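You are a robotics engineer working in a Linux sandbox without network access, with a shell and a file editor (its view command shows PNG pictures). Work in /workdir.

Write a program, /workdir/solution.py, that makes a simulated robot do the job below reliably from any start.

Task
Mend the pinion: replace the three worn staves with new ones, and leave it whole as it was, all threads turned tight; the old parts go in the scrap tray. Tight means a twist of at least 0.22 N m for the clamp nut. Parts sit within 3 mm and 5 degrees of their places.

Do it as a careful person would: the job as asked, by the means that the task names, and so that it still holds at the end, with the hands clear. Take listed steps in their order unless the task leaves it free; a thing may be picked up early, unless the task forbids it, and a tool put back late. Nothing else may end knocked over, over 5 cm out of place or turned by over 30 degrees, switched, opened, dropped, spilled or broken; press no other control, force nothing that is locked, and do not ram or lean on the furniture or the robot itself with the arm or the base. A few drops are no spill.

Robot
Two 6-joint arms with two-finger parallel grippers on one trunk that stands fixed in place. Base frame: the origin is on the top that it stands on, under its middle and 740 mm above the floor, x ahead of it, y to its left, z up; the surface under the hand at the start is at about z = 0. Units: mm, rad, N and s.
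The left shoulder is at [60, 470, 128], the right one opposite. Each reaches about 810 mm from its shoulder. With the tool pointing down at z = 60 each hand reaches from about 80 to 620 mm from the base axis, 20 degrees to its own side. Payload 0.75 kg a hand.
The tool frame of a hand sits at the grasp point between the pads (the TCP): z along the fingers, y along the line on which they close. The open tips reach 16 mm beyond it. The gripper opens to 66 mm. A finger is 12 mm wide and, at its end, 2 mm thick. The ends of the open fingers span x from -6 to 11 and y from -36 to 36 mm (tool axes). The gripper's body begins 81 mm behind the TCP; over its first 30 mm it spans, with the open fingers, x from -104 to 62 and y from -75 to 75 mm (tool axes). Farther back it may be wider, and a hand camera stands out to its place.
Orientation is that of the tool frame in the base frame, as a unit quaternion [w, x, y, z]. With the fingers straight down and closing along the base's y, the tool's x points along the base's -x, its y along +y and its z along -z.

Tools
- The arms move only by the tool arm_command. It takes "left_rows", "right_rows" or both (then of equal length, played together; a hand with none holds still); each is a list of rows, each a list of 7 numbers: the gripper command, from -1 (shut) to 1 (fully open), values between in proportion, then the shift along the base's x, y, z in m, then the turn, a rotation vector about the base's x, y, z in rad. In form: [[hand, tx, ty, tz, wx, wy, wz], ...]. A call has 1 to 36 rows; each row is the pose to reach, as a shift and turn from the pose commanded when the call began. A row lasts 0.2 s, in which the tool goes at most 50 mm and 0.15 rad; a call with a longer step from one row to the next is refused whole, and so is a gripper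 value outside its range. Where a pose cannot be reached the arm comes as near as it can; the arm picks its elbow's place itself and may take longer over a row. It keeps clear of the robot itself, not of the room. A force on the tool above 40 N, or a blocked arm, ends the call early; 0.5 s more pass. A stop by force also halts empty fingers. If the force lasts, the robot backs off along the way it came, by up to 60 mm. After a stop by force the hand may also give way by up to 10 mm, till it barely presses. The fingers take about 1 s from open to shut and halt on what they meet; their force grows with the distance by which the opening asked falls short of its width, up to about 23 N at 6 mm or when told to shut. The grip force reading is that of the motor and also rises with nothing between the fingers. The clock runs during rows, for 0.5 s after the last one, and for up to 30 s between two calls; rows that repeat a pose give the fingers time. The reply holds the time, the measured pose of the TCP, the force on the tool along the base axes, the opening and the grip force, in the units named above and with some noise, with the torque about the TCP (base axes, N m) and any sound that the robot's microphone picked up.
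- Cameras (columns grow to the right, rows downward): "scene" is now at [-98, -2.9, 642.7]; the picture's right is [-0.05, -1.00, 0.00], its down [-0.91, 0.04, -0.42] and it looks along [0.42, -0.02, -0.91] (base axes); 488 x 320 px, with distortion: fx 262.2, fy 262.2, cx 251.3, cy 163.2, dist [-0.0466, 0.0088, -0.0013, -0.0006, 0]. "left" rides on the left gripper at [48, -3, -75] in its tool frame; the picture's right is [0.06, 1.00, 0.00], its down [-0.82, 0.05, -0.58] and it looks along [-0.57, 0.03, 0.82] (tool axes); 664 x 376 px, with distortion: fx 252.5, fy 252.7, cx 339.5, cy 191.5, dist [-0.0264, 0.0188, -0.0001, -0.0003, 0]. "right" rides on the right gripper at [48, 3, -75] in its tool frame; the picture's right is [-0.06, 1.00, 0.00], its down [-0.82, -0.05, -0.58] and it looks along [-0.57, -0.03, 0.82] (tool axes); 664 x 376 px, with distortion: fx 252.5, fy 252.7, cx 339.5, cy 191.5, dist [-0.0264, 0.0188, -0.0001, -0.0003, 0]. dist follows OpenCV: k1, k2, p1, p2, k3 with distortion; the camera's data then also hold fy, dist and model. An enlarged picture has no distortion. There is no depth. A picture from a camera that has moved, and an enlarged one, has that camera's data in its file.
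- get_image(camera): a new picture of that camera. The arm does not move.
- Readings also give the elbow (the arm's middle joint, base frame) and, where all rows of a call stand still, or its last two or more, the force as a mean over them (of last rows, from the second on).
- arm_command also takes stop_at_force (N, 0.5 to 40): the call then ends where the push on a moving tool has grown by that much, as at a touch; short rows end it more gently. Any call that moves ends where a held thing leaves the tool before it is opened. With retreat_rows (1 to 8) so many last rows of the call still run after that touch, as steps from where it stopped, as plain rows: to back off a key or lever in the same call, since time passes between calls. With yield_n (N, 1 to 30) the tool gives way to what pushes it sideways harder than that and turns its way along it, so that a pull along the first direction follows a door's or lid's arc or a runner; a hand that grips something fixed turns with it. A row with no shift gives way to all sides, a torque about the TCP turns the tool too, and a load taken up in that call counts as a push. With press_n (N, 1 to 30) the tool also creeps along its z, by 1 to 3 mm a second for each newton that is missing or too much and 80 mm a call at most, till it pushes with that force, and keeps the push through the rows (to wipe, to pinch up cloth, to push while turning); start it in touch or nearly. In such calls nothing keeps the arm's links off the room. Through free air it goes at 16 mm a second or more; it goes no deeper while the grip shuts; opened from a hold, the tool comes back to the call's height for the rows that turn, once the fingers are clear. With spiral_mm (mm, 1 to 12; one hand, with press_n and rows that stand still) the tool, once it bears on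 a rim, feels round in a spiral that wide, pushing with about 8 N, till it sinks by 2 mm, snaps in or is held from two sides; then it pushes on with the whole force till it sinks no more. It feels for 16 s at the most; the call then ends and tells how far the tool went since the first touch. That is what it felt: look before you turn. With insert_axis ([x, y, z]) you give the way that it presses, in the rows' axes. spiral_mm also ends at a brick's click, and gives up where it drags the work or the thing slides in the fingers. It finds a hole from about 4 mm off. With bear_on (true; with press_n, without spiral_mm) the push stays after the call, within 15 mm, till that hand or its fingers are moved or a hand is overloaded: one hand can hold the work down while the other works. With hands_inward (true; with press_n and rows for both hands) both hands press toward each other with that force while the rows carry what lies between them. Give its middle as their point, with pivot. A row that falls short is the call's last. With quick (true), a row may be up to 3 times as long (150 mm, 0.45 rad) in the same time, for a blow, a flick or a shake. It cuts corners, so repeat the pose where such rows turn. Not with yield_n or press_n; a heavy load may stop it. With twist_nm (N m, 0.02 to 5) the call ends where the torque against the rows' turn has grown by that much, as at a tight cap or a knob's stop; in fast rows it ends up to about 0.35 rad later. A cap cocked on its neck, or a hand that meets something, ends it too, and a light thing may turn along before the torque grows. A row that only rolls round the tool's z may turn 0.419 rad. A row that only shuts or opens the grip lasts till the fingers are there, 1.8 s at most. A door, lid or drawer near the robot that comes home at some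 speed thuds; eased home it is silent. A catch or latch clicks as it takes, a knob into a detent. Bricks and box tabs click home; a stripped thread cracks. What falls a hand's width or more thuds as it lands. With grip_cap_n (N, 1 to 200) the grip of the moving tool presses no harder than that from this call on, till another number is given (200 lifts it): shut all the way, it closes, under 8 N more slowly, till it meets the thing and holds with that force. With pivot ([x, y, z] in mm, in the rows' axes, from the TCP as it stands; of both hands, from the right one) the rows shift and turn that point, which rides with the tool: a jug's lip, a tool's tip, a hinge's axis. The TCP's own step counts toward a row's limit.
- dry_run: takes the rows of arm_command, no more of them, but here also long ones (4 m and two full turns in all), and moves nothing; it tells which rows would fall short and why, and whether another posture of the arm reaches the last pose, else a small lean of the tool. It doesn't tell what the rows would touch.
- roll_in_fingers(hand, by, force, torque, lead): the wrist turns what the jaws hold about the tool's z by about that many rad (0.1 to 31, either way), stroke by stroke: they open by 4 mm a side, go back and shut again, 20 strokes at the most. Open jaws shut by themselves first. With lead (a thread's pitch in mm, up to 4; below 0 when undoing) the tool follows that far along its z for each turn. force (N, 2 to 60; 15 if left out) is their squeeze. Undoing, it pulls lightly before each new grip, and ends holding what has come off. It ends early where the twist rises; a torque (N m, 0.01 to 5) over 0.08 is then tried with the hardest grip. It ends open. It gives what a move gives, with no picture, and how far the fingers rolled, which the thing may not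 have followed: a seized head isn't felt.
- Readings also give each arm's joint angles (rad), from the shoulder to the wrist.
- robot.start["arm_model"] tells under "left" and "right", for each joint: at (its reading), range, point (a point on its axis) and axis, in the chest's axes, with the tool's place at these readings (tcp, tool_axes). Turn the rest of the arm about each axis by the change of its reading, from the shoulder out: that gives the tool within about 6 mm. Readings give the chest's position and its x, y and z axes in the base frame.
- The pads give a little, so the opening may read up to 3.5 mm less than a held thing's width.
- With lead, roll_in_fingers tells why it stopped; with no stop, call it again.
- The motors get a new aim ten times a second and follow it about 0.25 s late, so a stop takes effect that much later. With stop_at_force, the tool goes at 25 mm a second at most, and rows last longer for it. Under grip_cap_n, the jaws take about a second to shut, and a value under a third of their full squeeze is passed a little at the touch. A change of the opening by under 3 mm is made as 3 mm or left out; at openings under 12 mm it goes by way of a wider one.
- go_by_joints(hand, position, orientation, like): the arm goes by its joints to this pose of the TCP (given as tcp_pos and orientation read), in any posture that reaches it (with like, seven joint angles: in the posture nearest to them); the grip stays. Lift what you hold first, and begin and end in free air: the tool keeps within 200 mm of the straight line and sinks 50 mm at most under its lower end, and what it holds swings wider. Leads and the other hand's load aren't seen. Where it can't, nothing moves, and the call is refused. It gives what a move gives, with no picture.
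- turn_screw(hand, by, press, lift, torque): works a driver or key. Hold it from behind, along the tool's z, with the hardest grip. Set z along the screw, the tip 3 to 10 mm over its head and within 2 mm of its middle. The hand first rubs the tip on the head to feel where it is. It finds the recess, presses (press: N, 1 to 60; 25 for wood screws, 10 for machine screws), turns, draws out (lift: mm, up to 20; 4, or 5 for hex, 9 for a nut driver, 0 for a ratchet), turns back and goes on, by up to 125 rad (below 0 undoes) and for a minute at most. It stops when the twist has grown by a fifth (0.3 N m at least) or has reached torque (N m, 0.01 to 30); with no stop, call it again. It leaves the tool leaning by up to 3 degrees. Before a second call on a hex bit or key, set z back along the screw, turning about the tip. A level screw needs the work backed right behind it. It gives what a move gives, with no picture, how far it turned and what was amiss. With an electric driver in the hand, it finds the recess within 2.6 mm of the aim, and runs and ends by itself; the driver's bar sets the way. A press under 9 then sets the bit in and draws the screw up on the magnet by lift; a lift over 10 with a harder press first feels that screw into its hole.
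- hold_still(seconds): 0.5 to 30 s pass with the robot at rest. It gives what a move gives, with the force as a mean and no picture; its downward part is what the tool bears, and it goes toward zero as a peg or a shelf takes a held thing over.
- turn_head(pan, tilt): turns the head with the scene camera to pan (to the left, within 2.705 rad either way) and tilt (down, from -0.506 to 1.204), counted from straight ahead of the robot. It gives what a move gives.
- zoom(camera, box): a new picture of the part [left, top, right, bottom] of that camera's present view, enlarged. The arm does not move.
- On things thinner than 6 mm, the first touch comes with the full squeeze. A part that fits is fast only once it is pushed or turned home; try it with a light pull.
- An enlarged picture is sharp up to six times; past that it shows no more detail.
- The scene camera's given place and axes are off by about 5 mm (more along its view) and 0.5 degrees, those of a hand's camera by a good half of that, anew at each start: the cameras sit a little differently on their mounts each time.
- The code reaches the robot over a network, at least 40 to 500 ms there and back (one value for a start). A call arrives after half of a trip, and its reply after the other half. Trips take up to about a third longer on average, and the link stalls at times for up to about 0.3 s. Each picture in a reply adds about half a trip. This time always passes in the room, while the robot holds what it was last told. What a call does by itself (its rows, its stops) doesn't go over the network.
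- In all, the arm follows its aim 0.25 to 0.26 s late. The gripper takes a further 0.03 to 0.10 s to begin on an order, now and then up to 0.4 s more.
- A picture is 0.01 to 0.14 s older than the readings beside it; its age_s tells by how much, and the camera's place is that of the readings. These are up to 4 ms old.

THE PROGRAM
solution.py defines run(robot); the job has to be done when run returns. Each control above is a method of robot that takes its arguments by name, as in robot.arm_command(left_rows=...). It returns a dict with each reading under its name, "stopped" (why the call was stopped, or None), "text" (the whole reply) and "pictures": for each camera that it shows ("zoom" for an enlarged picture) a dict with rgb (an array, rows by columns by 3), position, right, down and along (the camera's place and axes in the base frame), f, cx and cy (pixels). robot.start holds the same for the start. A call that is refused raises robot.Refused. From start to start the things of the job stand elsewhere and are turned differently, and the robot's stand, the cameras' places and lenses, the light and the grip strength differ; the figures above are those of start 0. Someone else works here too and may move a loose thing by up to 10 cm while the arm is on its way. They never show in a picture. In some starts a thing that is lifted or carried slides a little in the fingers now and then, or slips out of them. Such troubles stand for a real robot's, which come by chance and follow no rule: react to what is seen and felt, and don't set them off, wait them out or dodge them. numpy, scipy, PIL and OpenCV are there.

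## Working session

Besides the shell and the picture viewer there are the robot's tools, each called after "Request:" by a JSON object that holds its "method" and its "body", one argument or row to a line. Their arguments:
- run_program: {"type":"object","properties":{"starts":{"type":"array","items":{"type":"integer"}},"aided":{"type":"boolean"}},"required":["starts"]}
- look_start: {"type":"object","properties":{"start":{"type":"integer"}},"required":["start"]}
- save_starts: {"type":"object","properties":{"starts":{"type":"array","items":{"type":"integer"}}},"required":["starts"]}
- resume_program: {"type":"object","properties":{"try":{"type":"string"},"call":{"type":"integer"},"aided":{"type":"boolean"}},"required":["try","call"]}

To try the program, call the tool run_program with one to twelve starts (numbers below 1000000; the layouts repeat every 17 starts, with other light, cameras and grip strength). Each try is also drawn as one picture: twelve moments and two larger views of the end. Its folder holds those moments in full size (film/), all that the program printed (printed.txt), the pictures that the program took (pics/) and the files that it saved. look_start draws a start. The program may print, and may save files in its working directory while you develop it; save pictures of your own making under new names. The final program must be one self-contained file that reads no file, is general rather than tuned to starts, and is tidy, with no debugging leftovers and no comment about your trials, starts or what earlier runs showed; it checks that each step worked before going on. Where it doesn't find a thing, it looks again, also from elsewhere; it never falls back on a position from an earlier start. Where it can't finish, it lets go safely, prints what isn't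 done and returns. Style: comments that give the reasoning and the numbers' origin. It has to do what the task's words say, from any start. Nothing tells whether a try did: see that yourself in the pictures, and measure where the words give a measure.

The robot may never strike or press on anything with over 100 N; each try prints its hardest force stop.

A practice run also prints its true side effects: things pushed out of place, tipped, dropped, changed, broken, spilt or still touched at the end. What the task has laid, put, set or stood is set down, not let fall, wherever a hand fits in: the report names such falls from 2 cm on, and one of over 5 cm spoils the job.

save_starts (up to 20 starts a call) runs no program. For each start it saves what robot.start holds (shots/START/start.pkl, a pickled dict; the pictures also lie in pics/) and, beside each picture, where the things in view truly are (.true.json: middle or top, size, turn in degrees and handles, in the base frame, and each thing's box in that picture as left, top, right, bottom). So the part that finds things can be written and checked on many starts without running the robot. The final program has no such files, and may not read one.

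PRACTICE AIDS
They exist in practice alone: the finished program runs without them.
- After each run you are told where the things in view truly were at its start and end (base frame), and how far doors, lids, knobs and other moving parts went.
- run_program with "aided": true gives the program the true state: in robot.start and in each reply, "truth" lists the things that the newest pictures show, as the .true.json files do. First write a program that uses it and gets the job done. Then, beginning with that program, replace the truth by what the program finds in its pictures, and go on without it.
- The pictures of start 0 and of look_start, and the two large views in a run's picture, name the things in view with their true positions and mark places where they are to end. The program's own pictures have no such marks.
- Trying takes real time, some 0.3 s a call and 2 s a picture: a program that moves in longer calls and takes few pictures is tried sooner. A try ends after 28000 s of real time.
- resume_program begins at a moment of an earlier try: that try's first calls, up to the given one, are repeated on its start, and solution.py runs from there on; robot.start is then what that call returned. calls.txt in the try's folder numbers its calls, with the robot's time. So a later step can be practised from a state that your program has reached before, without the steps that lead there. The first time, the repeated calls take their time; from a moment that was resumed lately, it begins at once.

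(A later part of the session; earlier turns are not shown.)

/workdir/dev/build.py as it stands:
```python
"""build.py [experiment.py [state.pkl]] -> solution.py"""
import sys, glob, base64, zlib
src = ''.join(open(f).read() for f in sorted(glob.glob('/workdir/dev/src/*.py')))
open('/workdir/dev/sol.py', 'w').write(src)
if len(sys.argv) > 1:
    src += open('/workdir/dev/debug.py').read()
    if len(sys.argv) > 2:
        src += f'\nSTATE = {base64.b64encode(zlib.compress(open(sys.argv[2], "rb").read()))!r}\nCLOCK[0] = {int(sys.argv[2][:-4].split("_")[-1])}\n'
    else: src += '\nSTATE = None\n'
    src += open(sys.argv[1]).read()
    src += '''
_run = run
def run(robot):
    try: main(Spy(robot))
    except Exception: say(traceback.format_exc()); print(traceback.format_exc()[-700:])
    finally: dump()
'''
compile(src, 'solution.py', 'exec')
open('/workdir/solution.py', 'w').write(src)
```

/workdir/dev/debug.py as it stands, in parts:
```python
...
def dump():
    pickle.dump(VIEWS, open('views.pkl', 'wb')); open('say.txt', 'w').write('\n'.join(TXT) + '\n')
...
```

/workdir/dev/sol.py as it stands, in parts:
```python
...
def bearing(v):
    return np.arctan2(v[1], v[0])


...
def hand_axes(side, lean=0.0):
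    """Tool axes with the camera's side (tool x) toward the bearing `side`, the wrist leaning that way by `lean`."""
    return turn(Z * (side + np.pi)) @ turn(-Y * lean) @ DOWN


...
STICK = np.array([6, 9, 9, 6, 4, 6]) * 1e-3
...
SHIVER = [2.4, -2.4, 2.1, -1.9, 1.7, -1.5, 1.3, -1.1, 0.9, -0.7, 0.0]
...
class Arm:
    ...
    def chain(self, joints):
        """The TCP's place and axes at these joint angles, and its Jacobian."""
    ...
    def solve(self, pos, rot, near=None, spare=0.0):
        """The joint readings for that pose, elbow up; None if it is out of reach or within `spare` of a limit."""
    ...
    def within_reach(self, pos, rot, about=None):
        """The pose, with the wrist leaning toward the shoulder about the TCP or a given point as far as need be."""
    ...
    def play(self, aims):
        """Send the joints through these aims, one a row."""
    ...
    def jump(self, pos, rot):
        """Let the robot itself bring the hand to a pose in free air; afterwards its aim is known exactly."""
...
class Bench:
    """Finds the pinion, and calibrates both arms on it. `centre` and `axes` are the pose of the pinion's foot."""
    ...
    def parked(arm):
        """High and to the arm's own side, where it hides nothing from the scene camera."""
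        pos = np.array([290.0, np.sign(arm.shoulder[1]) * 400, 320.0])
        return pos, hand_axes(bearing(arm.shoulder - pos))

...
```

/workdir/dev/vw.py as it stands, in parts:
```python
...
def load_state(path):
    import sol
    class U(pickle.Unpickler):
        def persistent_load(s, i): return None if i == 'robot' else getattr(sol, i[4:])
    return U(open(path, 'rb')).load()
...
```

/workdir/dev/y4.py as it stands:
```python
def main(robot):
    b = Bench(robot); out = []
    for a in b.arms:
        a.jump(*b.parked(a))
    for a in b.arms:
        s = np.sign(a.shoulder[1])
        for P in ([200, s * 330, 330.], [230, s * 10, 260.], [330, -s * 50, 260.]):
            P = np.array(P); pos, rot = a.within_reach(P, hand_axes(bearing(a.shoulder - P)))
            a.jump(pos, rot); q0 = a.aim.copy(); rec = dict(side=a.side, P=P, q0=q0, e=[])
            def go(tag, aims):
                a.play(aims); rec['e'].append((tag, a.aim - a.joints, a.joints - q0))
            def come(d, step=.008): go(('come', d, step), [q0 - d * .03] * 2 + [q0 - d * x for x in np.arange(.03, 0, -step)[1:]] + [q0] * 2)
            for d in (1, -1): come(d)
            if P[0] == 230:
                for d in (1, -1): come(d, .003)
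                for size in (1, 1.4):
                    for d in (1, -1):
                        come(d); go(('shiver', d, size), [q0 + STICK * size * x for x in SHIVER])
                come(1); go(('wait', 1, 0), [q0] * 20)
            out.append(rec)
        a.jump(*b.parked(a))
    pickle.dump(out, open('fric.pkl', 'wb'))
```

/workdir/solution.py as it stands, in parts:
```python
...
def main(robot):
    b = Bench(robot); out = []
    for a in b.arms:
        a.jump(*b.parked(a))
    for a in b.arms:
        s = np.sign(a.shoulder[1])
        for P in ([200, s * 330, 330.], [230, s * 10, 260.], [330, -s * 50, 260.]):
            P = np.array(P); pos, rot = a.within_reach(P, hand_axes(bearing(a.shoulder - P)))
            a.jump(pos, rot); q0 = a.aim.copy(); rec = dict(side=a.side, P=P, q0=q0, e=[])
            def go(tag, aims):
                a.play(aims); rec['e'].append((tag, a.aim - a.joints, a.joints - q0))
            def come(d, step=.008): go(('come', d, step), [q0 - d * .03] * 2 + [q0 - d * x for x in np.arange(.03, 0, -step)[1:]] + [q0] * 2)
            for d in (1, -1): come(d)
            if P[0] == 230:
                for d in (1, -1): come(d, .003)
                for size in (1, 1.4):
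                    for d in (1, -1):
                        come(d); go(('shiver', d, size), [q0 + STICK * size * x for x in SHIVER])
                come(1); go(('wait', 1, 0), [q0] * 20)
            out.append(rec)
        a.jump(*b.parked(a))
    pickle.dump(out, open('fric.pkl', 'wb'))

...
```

Request:
{"method": "run_program", "body": {
  "starts": [0,1,2,3,4,5,6,7]
}}

```text
start 0: the program ran to its end; ended at 33 s after 16 calls; force stops 0; side effects: none; picture: runs/023_start0/film.png
truly, at the start (base frame, mm): pale stave middle [298.0, 333.0, 54.0], turned -94.0 degrees; pale stave middle [230.0, 75.0, 76.0], turned -90.0 degrees; pale stave middle [294.0, 273.0, 54.0], turned -94.0 degrees; pale stave middle [160.0, 75.0, 76.0], turned -90.0 degrees; pale stave middle [290.0, 213.0, 54.0], turned -94.0 degrees; pale stave middle [160.0, 5.0, 76.0], turned -90.0 degrees; top disc middle [195.0, 40.0, 133.0], turned -90.0 degrees; clamp nut middle [195.0, 40.0, 165.0], turned -90.0 degrees; worn stave middle [145.0, 40.0, 76.0], turned -90.0 degrees; scrap top [234.0, -188.0, 4.0], turned -118.0 degrees; stave rack middle [294.0, 273.0, 8.0], turned -94.0 degrees; lantern leaflet middle [459.0, -210.0, 133.0], turned -90.0 degrees; scrap tray middle [234.0, -188.0, 18.0], turned -118.0 degrees
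truly, at the end (base frame, mm): pale stave middle [195.0, -10.0, 76.0], turned -90.0 degrees; pale stave middle [298.0, 333.0, 54.0], turned -94.0 degrees; pale stave middle [245.0, 40.0, 76.0], turned -90.0 degrees; pale stave middle [230.0, 75.0, 76.0], turned -90.0 degrees; pale stave middle [294.0, 273.0, 54.0], turned -94.0 degrees; pale stave middle [160.0, 75.0, 76.0], turned -90.0 degrees; pale stave middle [290.0, 213.0, 54.0], turned -94.0 degrees; pale stave middle [160.0, 5.0, 76.0], turned -90.0 degrees; top disc middle [195.0, 40.0, 133.0], turned -90.0 degrees; clamp nut middle [195.0, 40.0, 165.0], turned -90.0 degrees; worn stave middle [230.0, 5.0, 76.0], turned -90.0 degrees; worn stave middle [145.0, 40.0, 76.0], turned -90.0 degrees; scrap top [234.0, -188.0, 4.0], turned -118.0 degrees; scrap tray middle [234.0, -188.0, 18.0], turned -118.0 degrees; lantern leaflet middle [459.0, -210.0, 133.0], turned -90.0 degrees; stave rack middle [294.0, 273.0, 8.0], turned -94.0 degrees
^^^^^^^^^^^^^^
  File "solution.py", line 1657, in go
    a.play(aims); rec['e'].append((tag, a.aim - a.joints, a.joints - q0))
    ~~~~~~^^^^^^
  File "solution.py", line 719, in play
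    self.read(self.robot.arm_command(**{self.side + '_rows': rows}))
              ~~~~~~~~~~~~~~~~~~~~~~^^^^^^^^^^^^^^^^^^^^^^^^^^^^^^^
  File "solution.py", line 1566, in call
    r = getattr(s._r, name)(**k); CLOCK[0] += 1; CLOCK[1] = r.get('clock', CLOCK[1])
           ~~~~~~~~~~~~^^
Refused: row 2 steps farther than a row can; nothing moved

start 1: the program ran to its end; ended at 33 s after 16 calls; force stops 0; side effects: none; picture: runs/023_start1/film.png
truly, at the start (base frame, mm): pale stave middle [245.0, -60.0, 76.0], turned -90.0 degrees; pale stave middle [402.0, 280.0, 54.0], turned -108.0 degrees; pale stave middle [280.0, 25.0, 76.0], turned -90.0 degrees; pale stave middle [384.0, 223.0, 54.0], turned -108.0 degrees; pale stave middle [210.0, 25.0, 76.0], turned -90.0 degrees; pale stave middle [365.0, 166.0, 54.0], turned -108.0 degrees; pale stave middle [210.0, -45.0, 76.0], turned -90.0 degrees; top disc middle [245.0, -10.0, 133.0], turned -90.0 degrees; clamp nut middle [245.0, -10.0, 165.0], turned -90.0 degrees; worn stave middle [280.0, -45.0, 76.0], turned -90.0 degrees; worn stave middle [245.0, 40.0, 76.0], turned -90.0 degrees; worn stave middle [195.0, -10.0, 76.0], turned -90.0 degrees; scrap top [218.0, -265.0, 4.0], turned -106.0 degrees; scrap tray middle [218.0, -265.0, 18.0], turned -106.0 degrees; stave rack middle [384.0, 223.0, 8.0], turned -108.0 degrees; lantern leaflet middle [510.0, -273.0, 133.0], turned -101.0 degrees
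truly, at the end (base frame, mm): pale stave middle [245.0, -60.0, 76.0], turned -90.0 degrees; pale stave middle [402.0, 280.0, 54.0], turned -108.0 degrees; pale stave middle [295.0, -10.0, 76.0], turned -90.0 degrees; pale stave middle [280.0, 25.0, 76.0], turned -90.0 degrees; pale stave middle [384.0, 223.0, 54.0], turned -108.0 degrees; pale stave middle [210.0, 25.0, 76.0], turned -90.0 degrees; pale stave middle [365.0, 166.0, 54.0], turned -108.0 degrees; pale stave middle [210.0, -45.0, 76.0], turned -90.0 degrees; top disc middle [245.0, -10.0, 133.0], turned -90.0 degrees; clamp nut middle [245.0, -10.0, 165.0], turned -90.0 degrees; worn stave middle [280.0, -45.0, 76.0], turned -90.0 degrees; worn stave middle [245.0, 40.0, 76.0], turned -90.0 degrees; worn stave middle [195.0, -10.0, 76.0], turned -90.0 degrees; scrap top [218.0, -265.0, 4.0], turned -106.0 degrees; lantern leaflet middle [510.0, -273.0, 133.0], turned -101.0 degrees; scrap tray middle [218.0, -265.0, 18.0], turned -106.0 degrees
^^^^^^^^^^^^^^
  File "solution.py", line 1657, in go
    a.play(aims); rec['e'].append((tag, a.aim - a.joints, a.joints - q0))
    ~~~~~~^^^^^^
  File "solution.py", line 719, in play
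    self.read(self.robot.arm_command(**{self.side + '_rows': rows}))
              ~~~~~~~~~~~~~~~~~~~~~~^^^^^^^^^^^^^^^^^^^^^^^^^^^^^^^
  File "solution.py", line 1566, in call
    r = getattr(s._r, name)(**k); CLOCK[0] += 1; CLOCK[1] = r.get('clock', CLOCK[1])
           ~~~~~~~~~~~~^^
Refused: row 2 steps farther than a row can; nothing moved

start 2: the program ran to its end; ended at 31 s after 16 calls; force stops 0; side effects: none; picture: runs/023_start2/film.png
truly, at the start (base frame, mm): pale stave middle [121.0, 337.0, 54.0], turned -83.0 degrees; pale stave middle [128.0, 277.0, 54.0], turned -83.0 degrees; pale stave middle [110.0, 75.0, 76.0], turned -90.0 degrees; pale stave middle [135.0, 217.0, 54.0], turned -83.0 degrees; pale stave middle [110.0, 5.0, 76.0], turned -90.0 degrees; top disc middle [145.0, 40.0, 133.0], turned -90.0 degrees; clamp nut middle [145.0, 40.0, 165.0], turned -90.0 degrees; worn stave middle [95.0, 40.0, 76.0], turned -90.0 degrees; scrap top [152.0, -180.0, 4.0], turned -126.0 degrees; stave rack middle [128.0, 277.0, 8.0], turned -83.0 degrees; lantern leaflet middle [401.0, -137.0, 133.0], turned -96.0 degrees
truly, at the end (base frame, mm): pale stave middle [121.0, 337.0, 54.0], turned -83.0 degrees; pale stave middle [128.0, 277.0, 54.0], turned -83.0 degrees; pale stave middle [110.0, 75.0, 76.0], turned -90.0 degrees; pale stave middle [135.0, 217.0, 54.0], turned -83.0 degrees; pale stave middle [110.0, 5.0, 76.0], turned -90.0 degrees; top disc middle [145.0, 40.0, 133.0], turned -90.0 degrees; clamp nut middle [145.0, 40.0, 165.0], turned -90.0 degrees; worn stave middle [95.0, 40.0, 76.0], turned -90.0 degrees; scrap top [152.0, -180.0, 4.0], turned -126.0 degrees; lantern leaflet middle [401.0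, -137.0, 133.0], turned -96.0 degrees; scrap tray middle [152.0, -180.0, 18.0], turned -126.0 degrees; stave rack middle [128.0, 277.0, 8.0], turned -83.0 degrees
^^^^^^^^^^^^^^
  File "solution.py", line 1657, in go
    a.play(aims); rec['e'].append((tag, a.aim - a.joints, a.joints - q0))
    ~~~~~~^^^^^^
  File "solution.py", line 719, in play
    self.read(self.robot.arm_command(**{self.side + '_rows': rows}))
              ~~~~~~~~~~~~~~~~~~~~~~^^^^^^^^^^^^^^^^^^^^^^^^^^^^^^^
  File "solution.py", line 1566, in call
    r = getattr(s._r, name)(**k); CLOCK[0] += 1; CLOCK[1] = r.get('clock', CLOCK[1])
           ~~~~~~~~~~~~^^
Refused: row 2 steps farther than a row can; nothing moved

start 3: the program ran to its end; ended at 31 s after 16 calls; force stops 0; side effects: none; picture: runs/023_start3/film.png
truly, at the start (base frame, mm): pale stave middle [354.0, 307.0, 54.0], turned -95.0 degrees; pale stave middle [349.0, 247.0, 54.0], turned -95.0 degrees; pale stave middle [160.0, 75.0, 76.0], turned -90.0 degrees; pale stave middle [344.0, 187.0, 54.0], turned -95.0 degrees; pale stave middle [160.0, 5.0, 76.0], turned -90.0 degrees; top disc middle [195.0, 40.0, 133.0], turned -90.0 degrees; clamp nut middle [195.0, 40.0, 165.0], turned -90.0 degrees; worn stave middle [145.0, 40.0, 76.0], turned -90.0 degrees; scrap top [164.0, -217.0, 4.0], turned -60.0 degrees; stave rack middle [349.0, 247.0, 8.0], turned -95.0 degrees; scrap tray middle [164.0, -217.0, 18.0], turned -60.0 degrees; lantern leaflet middle [511.0, -145.0, 133.0], turned -87.0 degrees
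truly, at the end (base frame, mm): pale stave middle [195.0, -10.0, 76.0], turned -90.0 degrees; pale stave middle [354.0, 307.0, 54.0], turned -95.0 degrees; pale stave middle [245.0, 40.0, 76.0], turned -90.0 degrees; pale stave middle [349.0, 247.0, 54.0], turned -95.0 degrees; pale stave middle [160.0, 75.0, 76.0], turned -90.0 degrees; pale stave middle [344.0, 187.0, 54.0], turned -95.0 degrees; pale stave middle [160.0, 5.0, 76.0], turned -90.0 degrees; top disc middle [195.0, 40.0, 133.0], turned -90.0 degrees; clamp nut middle [195.0, 40.0, 165.0], turned -90.0 degrees; worn stave middle [230.0, 5.0, 76.0], turned -90.0 degrees; worn stave middle [145.0, 40.0, 76.0], turned -90.0 degrees; scrap top [164.0, -217.0, 4.0], turned -60.0 degrees; scrap tray middle [164.0, -217.0, 18.0], turned -60.0 degrees; lantern leaflet middle [511.0, -145.0, 133.0], turned -87.0 degrees; stave rack middle [349.0, 247.0, 8.0], turned -95.0 degrees
^^^^^^^^^^^^^^
  File "solution.py", line 1657, in go
    a.play(aims); rec['e'].append((tag, a.aim - a.joints, a.joints - q0))
    ~~~~~~^^^^^^
  File "solution.py", line 719, in play
    self.read(self.robot.arm_command(**{self.side + '_rows': rows}))
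              ~~~~~~~~~~~~~~~~~~~~~~^^^^^^^^^^^^^^^^^^^^^^^^^^^^^^^
  File "solution.py", line 1566, in call
    r = getattr(s._r, name)(**k); CLOCK[0] += 1; CLOCK[1] = r.get('clock', CLOCK[1])
           ~~~~~~~~~~~~^^
Refused: row 2 steps farther than a row can; nothing moved

start 4: the program ran to its end; ended at 33 s after 16 calls; force stops 0; side effects: none; picture: runs/023_start4/film.png
truly, at the start (base frame, mm): pale stave middle [245.0, -10.0, 76.0], turned -90.0 degrees; pale stave middle [375.0, 271.0, 54.0], turned -59.0 degrees; pale stave middle [280.0, 75.0, 76.0], turned -90.0 degrees; pale stave middle [407.0, 220.0, 54.0], turned -59.0 degrees; pale stave middle [210.0, 75.0, 76.0], turned -90.0 degrees; pale stave middle [438.0, 168.0, 54.0], turned -59.0 degrees; pale stave middle [210.0, 5.0, 76.0], turned -90.0 degrees; top disc middle [245.0, 40.0, 133.0], turned -90.0 degrees; clamp nut middle [245.0, 40.0, 165.0], turned -90.0 degrees; worn stave middle [280.0, 5.0, 76.0], turned -90.0 degrees; worn stave middle [245.0, 90.0, 76.0], turned -90.0 degrees; worn stave middle [195.0, 40.0, 76.0], turned -90.0 degrees; scrap top [289.0, -172.0, 4.0], turned -59.0 degrees; scrap tray middle [289.0, -172.0, 18.0], turned -59.0 degrees; stave rack middle [407.0, 220.0, 8.0], turned -59.0 degrees; lantern leaflet middle [536.0, -228.0, 133.0], turned -100.0 degrees
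truly, at the end (base frame, mm): pale stave middle [245.0, -10.0, 76.0], turned -90.0 degrees; pale stave middle [375.0, 271.0, 54.0], turned -59.0 degrees; pale stave middle [280.0, 75.0, 76.0], turned -90.0 degrees; pale stave middle [407.0, 220.0, 54.0], turned -59.0 degrees; pale stave middle [210.0, 75.0, 76.0], turned -90.0 degrees; pale stave middle [438.0, 168.0, 54.0], turned -59.0 degrees; pale stave middle [210.0, 5.0, 76.0], turned -90.0 degrees; top disc middle [245.0, 40.0, 133.0], turned -90.0 degrees; clamp nut middle [245.0, 40.0, 165.0], turned -90.0 degrees; worn stave middle [280.0, 5.0, 76.0], turned -90.0 degrees; worn stave middle [245.0, 90.0, 76.0], turned -90.0 degrees; worn stave middle [195.0, 40.0, 76.0], turned -90.0 degrees; scrap top [289.0, -172.0, 4.0], turned -59.0 degrees; scrap tray middle [289.0, -172.0, 18.0], turned -59.0 degrees; lantern leaflet middle [536.0, -228.0, 133.0], turned -100.0 degrees; stave rack middle [407.0, 220.0, 8.0], turned -59.0 degrees
^^^^^^^^^^^^^^
  File "solution.py", line 1657, in go
    a.play(aims); rec['e'].append((tag, a.aim - a.joints, a.joints - q0))
    ~~~~~~^^^^^^
  File "solution.py", line 719, in play
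    self.read(self.robot.arm_command(**{self.side + '_rows': rows}))
              ~~~~~~~~~~~~~~~~~~~~~~^^^^^^^^^^^^^^^^^^^^^^^^^^^^^^^
  File "solution.py", line 1566, in call
    r = getattr(s._r, name)(**k); CLOCK[0] += 1; CLOCK[1] = r.get('clock', CLOCK[1])
           ~~~~~~~~~~~~^^
Refused: row 2 steps farther than a row can; nothing moved

start 5: the program ran to its end; ended at 38 s after 16 calls; force stops 0; side effects: none; picture: runs/023_start5/film.png
truly, at the start (base frame, mm): pale stave middle [245.0, -60.0, 76.0], turned -90.0 degrees; pale stave middle [196.0, 331.0, 54.0], turned -111.0 degrees; pale stave middle [280.0, 25.0, 76.0], turned -90.0 degrees; pale stave middle [174.0, 275.0, 54.0], turned -111.0 degrees; pale stave middle [210.0, 25.0, 76.0], turned -90.0 degrees; pale stave middle [152.0, 219.0, 54.0], turned -111.0 degrees; pale stave middle [210.0, -45.0, 76.0], turned -90.0 degrees; top disc middle [245.0, -10.0, 133.0], turned -90.0 degrees; clamp nut middle [245.0, -10.0, 165.0], turned -90.0 degrees; worn stave middle [280.0, -45.0, 76.0], turned -90.0 degrees; worn stave middle [245.0, 40.0, 76.0], turned -90.0 degrees; worn stave middle [195.0, -10.0, 76.0], turned -90.0 degrees; scrap top [300.0, -205.0, 4.0], turned -105.0 degrees; scrap tray middle [300.0, -205.0, 18.0], turned -105.0 degrees; stave rack middle [174.0, 275.0, 8.0], turned -111.0 degrees; lantern leaflet middle [544.0, -191.0, 133.0], turned -91.0 degrees
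truly, at the end (base frame, mm): pale stave middle [245.0, -60.0, 76.0], turned -90.0 degrees; pale stave middle [196.0, 331.0, 54.0], turned -111.0 degrees; pale stave middle [295.0, -10.0, 76.0], turned -90.0 degrees; pale stave middle [280.0, 25.0, 76.0], turned -90.0 degrees; pale stave middle [174.0, 275.0, 54.0], turned -111.0 degrees; pale stave middle [210.0, 25.0, 76.0], turned -90.0 degrees; pale stave middle [152.0, 219.0, 54.0], turned -111.0 degrees; pale stave middle [210.0, -45.0, 76.0], turned -90.0 degrees; top disc middle [245.0, -10.0, 133.0], turned -90.0 degrees; clamp nut middle [245.0, -10.0, 165.0], turned -90.0 degrees; worn stave middle [280.0, -45.0, 76.0], turned -90.0 degrees; worn stave middle [245.0, 40.0, 76.0], turned -90.0 degrees; worn stave middle [195.0, -10.0, 76.0], turned -90.0 degrees; scrap top [300.0, -205.0, 4.0], turned -105.0 degrees; scrap tray middle [300.0, -205.0, 18.0], turned -105.0 degrees; stave rack middle [174.0, 275.0, 8.0], turned -111.0 degrees
^^^^^^^^^^^^^^
  File "solution.py", line 1657, in go
    a.play(aims); rec['e'].append((tag, a.aim - a.joints, a.joints - q0))
    ~~~~~~^^^^^^
  File "solution.py", line 719, in play
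    self.read(self.robot.arm_command(**{self.side + '_rows': rows}))
              ~~~~~~~~~~~~~~~~~~~~~~^^^^^^^^^^^^^^^^^^^^^^^^^^^^^^^
  File "solution.py", line 1566, in call
    r = getattr(s._r, name)(**k); CLOCK[0] += 1; CLOCK[1] = r.get('clock', CLOCK[1])
           ~~~~~~~~~~~~^^
Refused: row 2 steps farther than a row can; nothing moved

start 6: the program ran to its end; ended at 36 s after 16 calls; force stops 0; side effects: none; picture: runs/023_start6/film.png
truly, at the start (base frame, mm): pale stave middle [114.0, 330.0, 54.0], turned -68.0 degrees; pale stave middle [230.0, 75.0, 76.0], turned -90.0 degrees; pale stave middle [137.0, 274.0, 54.0], turned -68.0 degrees; pale stave middle [160.0, 75.0, 76.0], turned -90.0 degrees; pale stave middle [160.0, 219.0, 54.0], turned -68.0 degrees; pale stave middle [160.0, 5.0, 76.0], turned -90.0 degrees; top disc middle [195.0, 40.0, 133.0], turned -90.0 degrees; clamp nut middle [195.0, 40.0, 165.0], turned -90.0 degrees; worn stave middle [230.0, 5.0, 76.0], turned -90.0 degrees; worn stave middle [145.0, 40.0, 76.0], turned -90.0 degrees; scrap top [213.0, -235.0, 4.0], turned -75.0 degrees; stave rack middle [137.0, 274.0, 8.0], turned -68.0 degrees; scrap tray middle [213.0, -235.0, 18.0], turned -75.0 degrees; lantern leaflet middle [453.0, -101.0, 133.0], turned -91.0 degrees
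truly, at the end (base frame, mm): pale stave middle [195.0, -10.0, 76.0], turned -90.0 degrees; pale stave middle [114.0, 330.0, 54.0], turned -68.0 degrees; pale stave middle [245.0, 40.0, 76.0], turned -90.0 degrees; pale stave middle [230.0, 75.0, 76.0], turned -90.0 degrees; pale stave middle [137.0, 274.0, 54.0], turned -68.0 degrees; pale stave middle [160.0, 75.0, 76.0], turned -90.0 degrees; pale stave middle [160.0, 219.0, 54.0], turned -68.0 degrees; pale stave middle [160.0, 5.0, 76.0], turned -90.0 degrees; top disc middle [195.0, 40.0, 133.0], turned -90.0 degrees; clamp nut middle [195.0, 40.0, 165.0], turned -90.0 degrees; worn stave middle [230.0, 5.0, 76.0], turned -90.0 degrees; worn stave middle [145.0, 40.0, 76.0], turned -90.0 degrees; scrap top [213.0, -235.0, 4.0], turned -75.0 degrees; lantern leaflet middle [453.0, -101.0, 133.0], turned -91.0 degrees; scrap tray middle [213.0, -235.0, 18.0], turned -75.0 degrees; stave rack middle [137.0, 274.0, 8.0], turned -68.0 degrees
^^^^^^^^^^^^^^
  File "solution.py", line 1657, in go
    a.play(aims); rec['e'].append((tag, a.aim - a.joints, a.joints - q0))
    ~~~~~~^^^^^^
  File "solution.py", line 719, in play
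    self.read(self.robot.arm_command(**{self.side + '_rows': rows}))
              ~~~~~~~~~~~~~~~~~~~~~~^^^^^^^^^^^^^^^^^^^^^^^^^^^^^^^
  File "solution.py", line 1566, in call
    r = getattr(s._r, name)(**k); CLOCK[0] += 1; CLOCK[1] = r.get('clock', CLOCK[1])
           ~~~~~~~~~~~~^^
Refused: row 2 steps farther than a row can; nothing moved

start 7: the program ran to its end; ended at 32 s after 16 calls; force stops 0; side effects: none; picture: runs/023_start7/film.png
truly, at the start (base frame, mm): pale stave middle [122.0, 299.0, 54.0], turned -55.0 degrees; pale stave middle [230.0, 75.0, 76.0], turned -90.0 degrees; pale stave middle [157.0, 250.0, 54.0], turned -55.0 degrees; pale stave middle [160.0, 75.0, 76.0], turned -90.0 degrees; pale stave middle [191.0, 201.0, 54.0], turned -55.0 degrees; pale stave middle [160.0, 5.0, 76.0], turned -90.0 degrees; top disc middle [195.0, 40.0, 133.0], turned -90.0 degrees; clamp nut middle [195.0, 40.0, 165.0], turned -90.0 degrees; worn stave middle [230.0, 5.0, 76.0], turned -90.0 degrees; worn stave middle [145.0, 40.0, 76.0], turned -90.0 degrees; scrap top [253.0, -251.0, 4.0], turned -74.0 degrees; stave rack middle [157.0, 250.0, 8.0], turned -55.0 degrees; scrap tray middle [253.0, -251.0, 18.0], turned -74.0 degrees; lantern leaflet middle [474.0, -215.0, 133.0], turned -94.0 degrees
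truly, at the end (base frame, mm): pale stave middle [195.0, -10.0, 76.0], turned -90.0 degrees; pale stave middle [122.0, 299.0, 54.0], turned -55.0 degrees; pale stave middle [245.0, 40.0, 76.0], turned -90.0 degrees; pale stave middle [230.0, 75.0, 76.0], turned -90.0 degrees; pale stave middle [157.0, 250.0, 54.0], turned -55.0 degrees; pale stave middle [160.0, 75.0, 76.0], turned -90.0 degrees; pale stave middle [191.0, 201.0, 54.0], turned -55.0 degrees; pale stave middle [160.0, 5.0, 76.0], turned -90.0 degrees; top disc middle [195.0, 40.0, 133.0], turned -90.0 degrees; clamp nut middle [195.0, 40.0, 165.0], turned -90.0 degrees; worn stave middle [230.0, 5.0, 76.0], turned -90.0 degrees; worn stave middle [145.0, 40.0, 76.0], turned -90.0 degrees; scrap top [253.0, -251.0, 4.0], turned -74.0 degrees; scrap tray middle [253.0, -251.0, 18.0], turned -74.0 degrees; stave rack middle [157.0, 250.0, 8.0], turned -55.0 degrees; lantern leaflet middle [474.0, -215.0, 133.0], turned -94.0 degrees
^^^^^^^^^^^^^^
  File "solution.py", line 1657, in go
    a.play(aims); rec['e'].append((tag, a.aim - a.joints, a.joints - q0))
    ~~~~~~^^^^^^
  File "solution.py", line 719, in play
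    self.read(self.robot.arm_command(**{self.side + '_rows': rows}))
              ~~~~~~~~~~~~~~~~~~~~~~^^^^^^^^^^^^^^^^^^^^^^^^^^^^^^^
  File "solution.py", line 1566, in call
    r = getattr(s._r, name)(**k); CLOCK[0] += 1; CLOCK[1] = r.get('clock', CLOCK[1])
           ~~~~~~~~~~~~^^
Refused: row 2 steps farther than a row can; nothing moved
```

```bash
cd /workdir; sed -i 's/\[q0 - d \* .03\] \* 2 + /[q0 - d * .015] + [q0 - d * .03] * 2 + /; s/for d in (1, -1): come(d)$/for d in (1, -1): come(d)/' dev/y4.py; sed -i 's/\[q0 - d \* .015\] + /[q0, q0 - d * .015] + /' dev/y4.py; sed -i 's/print(traceback.format_exc()\[-700:\])/print(traceback.format_exc()[-200:])/' dev/build.py; grep -n "def come" dev/y4.py; sed -n 1,20p runs/023_start0/calls.txt | cut -c1-150; python3 - <<'E'
import numpy as np
print(np.array([6,9,9,6,4,6])*1.4*4.8)
E
```

```text
12:            def come(d, step=.008): go(('come', d, step), [q0, q0 - d * .015] + [q0 - d * .03] * 2 + [q0 - d * x for x in np.arange(.03, 0, -step)[1:]] + [q0] * 2)
1 1.4 s go_by_joints
2 2.6 s go_by_joints
3 4.0 s go_by_joints
4 6.0 s arm_command
5 8.1 s arm_command
6 10.1 s go_by_joints
7 12.2 s arm_command
8 14.2 s arm_command
9 17.4 s arm_command
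10 20.7 s arm_command
11 22.7 s arm_command
12 25.6 s arm_command
13 27.6 s arm_command
14 30.6 s arm_command
15 32.6 s arm_command
[40.32 60.48 60.48 40.32 26.88 40.32]
```

```bash
cd /workdir; cat > /tmp/a.py <<'E'
import sys; sys.path.insert(0,'/workdir/dev')
from vw import *
import itertools
b,c,s = load_state('runs/022_start1/state_renew2_292.pkl')
for a in b.arms:
  print(a.side, a.axes, a.limits.T, a.rest)
  sg=np.sign(a.shoulder[1])
  for P in ([230, sg*10, 180.],[145,sg*90,110],[330,-sg*60,110]):
    P=np.array(P); pos,rot=a.within_reach(P, hand_axes(bearing(a.shoulder-P))); q=a.solve(pos,rot); J=a.chain(q)[2]
    print(P, q); print(J[:3].round(0))
    res=[]
    for sgn in itertools.product([1],[1],[1,-1],[1,-1],[1,-1],[1]):
        d=J@(STICK*sgn); res.append((np.linalg.norm(d[:3]).round(1), np.linalg.norm(d[3:]).round(3), sgn))
    for r in sorted(res)[:3]+[res[0]]: print('   ',r)
E
python3 /tmp/a.py
```

```text
left [[ 0.    0.   -1.  ]
 [ 0.87  0.5   0.  ]
 [ 0.87  0.5   0.  ]
 [-0.44  0.77 -0.46]
 [ 0.87  0.5  -0.  ]
 [ 0.01 -0.02  1.  ]] [[-3.05 -1.82  0.03 -3.05 -1.83 -3.05]
 [ 3.05  1.22  3.11  3.05  2.2   3.05]] [1.05 0.36 0.73 0.   2.07 1.05]
[230.  10. 180.] [1.2  0.48 1.03 0.02 1.65 0.05]
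[[-453.   20.  -67. -185.  -73.    0.]
 [-175.  -50.  171.  -73.  186.    0.]
 [  -0. -486. -294.    3.    6.    0.]]
    (np.float64(2.8), np.float64(0.007), (1, 1, -1, -1, 1, 1))
    (np.float64(3.8), np.float64(0.007), (1, 1, -1, -1, -1, 1))
    (np.float64(4.6), np.float64(0.007), (1, 1, -1, 1, 1, 1))
    (np.float64(8.3), np.float64(0.023), (1, 1, 1, 1, 1, 1))
[145.  90. 110.] [1.33 0.17 1.75 0.02 1.25 0.05]
[[-373.   -4.  -73. -184.  -49.    0.]
 [ -91.   16.  293.  -47.  193.    0.]
 [  -0. -384. -276.    3.    6.    0.]]
    (np.float64(2.3), np.float64(0.007), (1, 1, -1, -1, 1, 1))
    (np.float64(3.7), np.float64(0.007), (1, 1, -1, -1, -1, 1))
    (np.float64(4.0), np.float64(0.007), (1, 1, -1, 1, 1, 1))
    (np.float64(7.8), np.float64(0.023), (1, 1, 1, 1, 1, 1))
[330. -60. 110.] [1.08 0.88 0.56 0.02 1.58 0.05]
[[-523.   -8.  -76. -176.  -93.    0.]
 [-276.   15.  142.  -94.  175.    0.]
 [  -0. -591. -322.    3.  -24.   -0.]]
    (np.float64(3.5), np.float64(0.007), (1, 1, -1, -1, 1, 1))
    (np.float64(3.9), np.float64(0.007), (1, 1, -1, -1, -1, 1))
    (np.float64(5.4), np.float64(0.008), (1, 1, -1, 1, 1, 1))
    (np.float64(9.9), np.float64(0.023), (1, 1, 1, 1, 1, 1))
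right [[ 0.    0.    1.  ]
 [-0.86  0.5   0.  ]
 [-0.86  0.5   0.  ]
 [ 0.46  0.8   0.39]
 [-0.86  0.5   0.  ]
 [-0.01 -0.02 -1.  ]] [[-3.05 -1.82  0.03 -3.05 -1.83 -3.05]
 [ 3.05  1.22  3.11  3.05  2.2   3.05]] [1.04 0.21 0.97 0.   1.99 1.03]
[230. -10. 180.] [ 1.21  0.46  1.08  0.03  1.57 -0.04]
[[-465.   19.  -66. -187.  -70.    0.]
 [ 166.   51. -177.   70. -187.    0.]
 [   0. -493. -307.    6.   -7.   -0.]]
    (np.float64(2.8), np.float64(0.007), (1, 1, -1, -1, 1, 1))
    (np.float64(3.8), np.float64(0.007), (1, 1, -1, -1, -1, 1))
    (np.float64(4.7), np.float64(0.007), (1, 1, -1, 1, 1, 1))
    (np.float64(8.6), np.float64(0.023), (1, 1, 1, 1, 1, 1))
[145. -90. 110.] [ 1.35  0.15  1.77  0.03  1.18 -0.04]
[[-385.   -4.  -66. -180.  -46.    0.]
 [  80.  -16. -296.   42. -194.    0.]
 [   0. -393. -289.    5.   -7.   -0.]]
    (np.float64(2.4), np.float64(0.007), (1, 1, -1, -1, 1, 1))
    (np.float64(3.7), np.float64(0.007), (1, 1, -1, -1, -1, 1))
    (np.float64(4.0), np.float64(0.007), (1, 1, -1, 1, 1, 1))
    (np.float64(8.0), np.float64(0.023), (1, 1, 1, 1, 1, 1))
[330.  60. 110.] [ 1.1   0.91  0.5   0.03  1.59 -0.04]
[[-534.   -7.  -69. -178.  -90.    0.]
 [ 268.  -13. -134.   91. -176.   -0.]
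 [   0. -598. -324.    6.  -27.    0.]]
    (np.float64(3.6), np.float64(0.007), (1, 1, -1, -1, 1, 1))
    (np.float64(3.9), np.float64(0.006), (1, 1, -1, -1, -1, 1))
    (np.float64(5.4), np.float64(0.008), (1, 1, -1, 1, 1, 1))
    (np.float64(9.9), np.float64(0.023), (1, 1, 1, 1, 1, 1))
```

```bash
cd /workdir; cat > dev/y4.py <<'E'
def main(robot):
    b = Bench(robot); out = []; SG = np.array([1, 1, -1, -1, 1, 1])
    for a in b.arms:
        a.jump(*b.parked(a))
    for a in b.arms:
        s = np.sign(a.shoulder[1])
        for P in ([200, s * 330, 330.], [230, s * 10, 260.], [330, -s * 50, 260.]):
            P = np.array(P); pos, rot = a.within_reach(P, hand_axes(bearing(a.shoulder - P)))
            a.jump(pos, rot); q0 = a.aim.copy(); rec = dict(side=a.side, P=P, q0=q0, e=[]); out.append(rec)
            def go(tag, aims):
                a.play(aims); rec['e'].append((tag, a.aim - a.joints, a.joints - q0))
            def come(d, step=.008): go(('come', d, step), [q0] + [q0 - d * SG * .04] * 3 + [q0 - d * SG * x for x in np.arange(.04, 0, -step)[1:]] + [q0] * 2)
            for d in (1, -1): come(d)
            if P[0] == 230:
                for d in (1, -1): come(d, .003)
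                for name, seq in (('old', SHIVER), ('long', [(-1) ** i * x for i, x in enumerate(np.linspace(3.6, .6, 16))] + [0]), 
                                  ('slow', list(np.repeat([(-1) ** i * x for i, x in enumerate(np.geomspace(2.4, .6, 12))], 2)) + [0])):
                    for d in (1, -1):
                        come(d); go((name, d, 0), [q0 + SG * STICK * x for x in seq])
                come(1); go(('wait', 1, 0), [q0] * 20)
        a.jump(*b.parked(a))
    pickle.dump(out, open('fric.pkl', 'wb'))
E
python3 dev/build.py dev/y4.py
```

```text
(no output)
```

Request:
{"method": "run_program", "body": {
  "starts": [0,1,2,3,4]
}}

```text
start 0: the program ran to its end; ended at 162 s after 54 calls; force stops 0; side effects: none; picture: runs/024_start0/film.png
truly, at the start (base frame, mm): pale stave middle [298.0, 333.0, 54.0], turned -94.0 degrees; pale stave middle [230.0, 75.0, 76.0], turned -90.0 degrees; pale stave middle [294.0, 273.0, 54.0], turned -94.0 degrees; pale stave middle [160.0, 75.0, 76.0], turned -90.0 degrees; pale stave middle [290.0, 213.0, 54.0], turned -94.0 degrees; pale stave middle [160.0, 5.0, 76.0], turned -90.0 degrees; top disc middle [195.0, 40.0, 133.0], turned -90.0 degrees; clamp nut middle [195.0, 40.0, 165.0], turned -90.0 degrees; worn stave middle [145.0, 40.0, 76.0], turned -90.0 degrees; scrap top [234.0, -188.0, 4.0], turned -118.0 degrees; stave rack middle [294.0, 273.0, 8.0], turned -94.0 degrees; lantern leaflet middle [459.0, -210.0, 133.0], turned -90.0 degrees; scrap tray middle [234.0, -188.0, 18.0], turned -118.0 degrees
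truly, at the end (base frame, mm): pale stave middle [195.0, -10.0, 76.0], turned -90.0 degrees; pale stave middle [298.0, 333.0, 54.0], turned -94.0 degrees; pale stave middle [245.0, 40.0, 76.0], turned -90.0 degrees; pale stave middle [230.0, 75.0, 76.0], turned -90.0 degrees; pale stave middle [294.0, 273.0, 54.0], turned -94.0 degrees; pale stave middle [160.0, 75.0, 76.0], turned -90.0 degrees; pale stave middle [290.0, 213.0, 54.0], turned -94.0 degrees; pale stave middle [160.0, 5.0, 76.0], turned -90.0 degrees; top disc middle [195.0, 40.0, 133.0], turned -90.0 degrees; clamp nut middle [195.0, 40.0, 165.0], turned -90.0 degrees; worn stave middle [230.0, 5.0, 76.0], turned -90.0 degrees; worn stave middle [145.0, 40.0, 76.0], turned -90.0 degrees; scrap top [234.0, -188.0, 4.0], turned -118.0 degrees; stave rack middle [294.0, 273.0, 8.0], turned -94.0 degrees; lantern leaflet middle [459.0, -210.0, 133.0], turned -90.0 degrees; scrap tray middle [234.0, -188.0, 18.0], turned -118.0 degrees

start 1: the program ran to its end; ended at 161 s after 54 calls; force stops 0; side effects: none; picture: runs/024_start1/film.png
truly, at the start (base frame, mm): pale stave middle [245.0, -60.0, 76.0], turned -90.0 degrees; pale stave middle [402.0, 280.0, 54.0], turned -108.0 degrees; pale stave middle [280.0, 25.0, 76.0], turned -90.0 degrees; pale stave middle [384.0, 223.0, 54.0], turned -108.0 degrees; pale stave middle [210.0, 25.0, 76.0], turned -90.0 degrees; pale stave middle [365.0, 166.0, 54.0], turned -108.0 degrees; pale stave middle [210.0, -45.0, 76.0], turned -90.0 degrees; top disc middle [245.0, -10.0, 133.0], turned -90.0 degrees; clamp nut middle [245.0, -10.0, 165.0], turned -90.0 degrees; worn stave middle [280.0, -45.0, 76.0], turned -90.0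 degrees; worn stave middle [245.0, 40.0, 76.0], turned -90.0 degrees; worn stave middle [195.0, -10.0, 76.0], turned -90.0 degrees; scrap top [218.0, -265.0, 4.0], turned -106.0 degrees; scrap tray middle [218.0, -265.0, 18.0], turned -106.0 degrees; stave rack middle [384.0, 223.0, 8.0], turned -108.0 degrees; lantern leaflet middle [510.0, -273.0, 133.0], turned -101.0 degrees
truly, at the end (base frame, mm): pale stave middle [245.0, -60.0, 76.0], turned -90.0 degrees; pale stave middle [402.0, 280.0, 54.0], turned -108.0 degrees; pale stave middle [295.0, -10.0, 76.0], turned -90.0 degrees; pale stave middle [280.0, 25.0, 76.0], turned -90.0 degrees; pale stave middle [384.0, 223.0, 54.0], turned -108.0 degrees; pale stave middle [210.0, 25.0, 76.0], turned -90.0 degrees; pale stave middle [365.0, 166.0, 54.0], turned -108.0 degrees; pale stave middle [210.0, -45.0, 76.0], turned -90.0 degrees; top disc middle [245.0, -10.0, 133.0], turned -90.0 degrees; clamp nut middle [245.0, -10.0, 165.0], turned -90.0 degrees; worn stave middle [280.0, -45.0, 76.0], turned -90.0 degrees; worn stave middle [245.0, 40.0, 76.0], turned -90.0 degrees; worn stave middle [195.0, -10.0, 76.0], turned -90.0 degrees; scrap top [218.0, -265.0, 4.0], turned -106.0 degrees; lantern leaflet middle [510.0, -273.0, 133.0], turned -101.0 degrees; scrap tray middle [218.0, -265.0, 18.0], turned -106.0 degrees

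start 2: the program ran to its end; ended at 158 s after 54 calls; force stops 0; side effects: none; picture: runs/024_start2/film.png
truly, at the start (base frame, mm): pale stave middle [121.0, 337.0, 54.0], turned -83.0 degrees; pale stave middle [128.0, 277.0, 54.0], turned -83.0 degrees; pale stave middle [110.0, 75.0, 76.0], turned -90.0 degrees; pale stave middle [135.0, 217.0, 54.0], turned -83.0 degrees; pale stave middle [110.0, 5.0, 76.0], turned -90.0 degrees; top disc middle [145.0, 40.0, 133.0], turned -90.0 degrees; clamp nut middle [145.0, 40.0, 165.0], turned -90.0 degrees; worn stave middle [95.0, 40.0, 76.0], turned -90.0 degrees; scrap top [152.0, -180.0, 4.0], turned -126.0 degrees; stave rack middle [128.0, 277.0, 8.0], turned -83.0 degrees; lantern leaflet middle [401.0, -137.0, 133.0], turned -96.0 degrees
truly, at the end (base frame, mm): pale stave middle [121.0, 337.0, 54.0], turned -83.0 degrees; pale stave middle [128.0, 277.0, 54.0], turned -83.0 degrees; pale stave middle [110.0, 75.0, 76.0], turned -90.0 degrees; pale stave middle [135.0, 217.0, 54.0], turned -83.0 degrees; pale stave middle [110.0, 5.0, 76.0], turned -90.0 degrees; top disc middle [145.0, 40.0, 133.0], turned -90.0 degrees; clamp nut middle [145.0, 40.0, 165.0], turned -90.0 degrees; worn stave middle [95.0, 40.0, 76.0], turned -90.0 degrees; scrap top [152.0, -180.0, 4.0], turned -126.0 degrees; lantern leaflet middle [401.0, -137.0, 133.0], turned -96.0 degrees; stave rack middle [128.0, 277.0, 8.0], turned -83.0 degrees; scrap tray middle [152.0, -180.0, 18.0], turned -126.0 degrees

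start 3: the program ran to its end; ended at 158 s after 54 calls; force stops 0; side effects: none; picture: runs/024_start3/film.png
truly, at the start (base frame, mm): pale stave middle [354.0, 307.0, 54.0], turned -95.0 degrees; pale stave middle [349.0, 247.0, 54.0], turned -95.0 degrees; pale stave middle [160.0, 75.0, 76.0], turned -90.0 degrees; pale stave middle [344.0, 187.0, 54.0], turned -95.0 degrees; pale stave middle [160.0, 5.0, 76.0], turned -90.0 degrees; top disc middle [195.0, 40.0, 133.0], turned -90.0 degrees; clamp nut middle [195.0, 40.0, 165.0], turned -90.0 degrees; worn stave middle [145.0, 40.0, 76.0], turned -90.0 degrees; scrap top [164.0, -217.0, 4.0], turned -60.0 degrees; stave rack middle [349.0, 247.0, 8.0], turned -95.0 degrees; scrap tray middle [164.0, -217.0, 18.0], turned -60.0 degrees; lantern leaflet middle [511.0, -145.0, 133.0], turned -87.0 degrees
truly, at the end (base frame, mm): pale stave middle [195.0, -10.0, 76.0], turned -90.0 degrees; pale stave middle [354.0, 307.0, 54.0], turned -95.0 degrees; pale stave middle [245.0, 40.0, 76.0], turned -90.0 degrees; pale stave middle [349.0, 247.0, 54.0], turned -95.0 degrees; pale stave middle [160.0, 75.0, 76.0], turned -90.0 degrees; pale stave middle [344.0, 187.0, 54.0], turned -95.0 degrees; pale stave middle [160.0, 5.0, 76.0], turned -90.0 degrees; top disc middle [195.0, 40.0, 133.0], turned -90.0 degrees; clamp nut middle [195.0, 40.0, 165.0], turned -90.0 degrees; worn stave middle [230.0, 5.0, 76.0], turned -90.0 degrees; worn stave middle [145.0, 40.0, 76.0], turned -90.0 degrees; scrap top [164.0, -217.0, 4.0], turned -60.0 degrees; stave rack middle [349.0, 247.0, 8.0], turned -95.0 degrees; scrap tray middle [164.0, -217.0, 18.0], turned -60.0 degrees; lantern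 leaflet middle [511.0, -145.0, 133.0], turned -87.0 degrees

start 4: the program ran to its end; ended at 161 s after 54 calls; force stops 0; side effects: none; picture: runs/024_start4/film.png
truly, at the start (base frame, mm): pale stave middle [245.0, -10.0, 76.0], turned -90.0 degrees; pale stave middle [375.0, 271.0, 54.0], turned -59.0 degrees; pale stave middle [280.0, 75.0, 76.0], turned -90.0 degrees; pale stave middle [407.0, 220.0, 54.0], turned -59.0 degrees; pale stave middle [210.0, 75.0, 76.0], turned -90.0 degrees; pale stave middle [438.0, 168.0, 54.0], turned -59.0 degrees; pale stave middle [210.0, 5.0, 76.0], turned -90.0 degrees; top disc middle [245.0, 40.0, 133.0], turned -90.0 degrees; clamp nut middle [245.0, 40.0, 165.0], turned -90.0 degrees; worn stave middle [280.0, 5.0, 76.0], turned -90.0 degrees; worn stave middle [245.0, 90.0, 76.0], turned -90.0 degrees; worn stave middle [195.0, 40.0, 76.0], turned -90.0 degrees; scrap top [289.0, -172.0, 4.0], turned -59.0 degrees; scrap tray middle [289.0, -172.0, 18.0], turned -59.0 degrees; stave rack middle [407.0, 220.0, 8.0], turned -59.0 degrees; lantern leaflet middle [536.0, -228.0, 133.0], turned -100.0 degrees
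truly, at the end (base frame, mm): pale stave middle [245.0, -10.0, 76.0], turned -90.0 degrees; pale stave middle [375.0, 271.0, 54.0], turned -59.0 degrees; pale stave middle [280.0, 75.0, 76.0], turned -90.0 degrees; pale stave middle [407.0, 220.0, 54.0], turned -59.0 degrees; pale stave middle [210.0, 75.0, 76.0], turned -90.0 degrees; pale stave middle [438.0, 168.0, 54.0], turned -59.0 degrees; pale stave middle [210.0, 5.0, 76.0], turned -90.0 degrees; top disc middle [245.0, 40.0, 133.0], turned -90.0 degrees; clamp nut middle [245.0, 40.0, 165.0], turned -90.0 degrees; worn stave middle [280.0, 5.0, 76.0], turned -90.0 degrees; worn stave middle [245.0, 90.0, 76.0], turned -90.0 degrees; worn stave middle [195.0, 40.0, 76.0], turned -90.0 degrees; scrap top [289.0, -172.0, 4.0], turned -59.0 degrees; lantern leaflet middle [536.0, -228.0, 133.0], turned -100.0 degrees; stave rack middle [407.0, 220.0, 8.0], turned -59.0 degrees; scrap tray middle [289.0, -172.0, 18.0], turned -59.0 degrees
```

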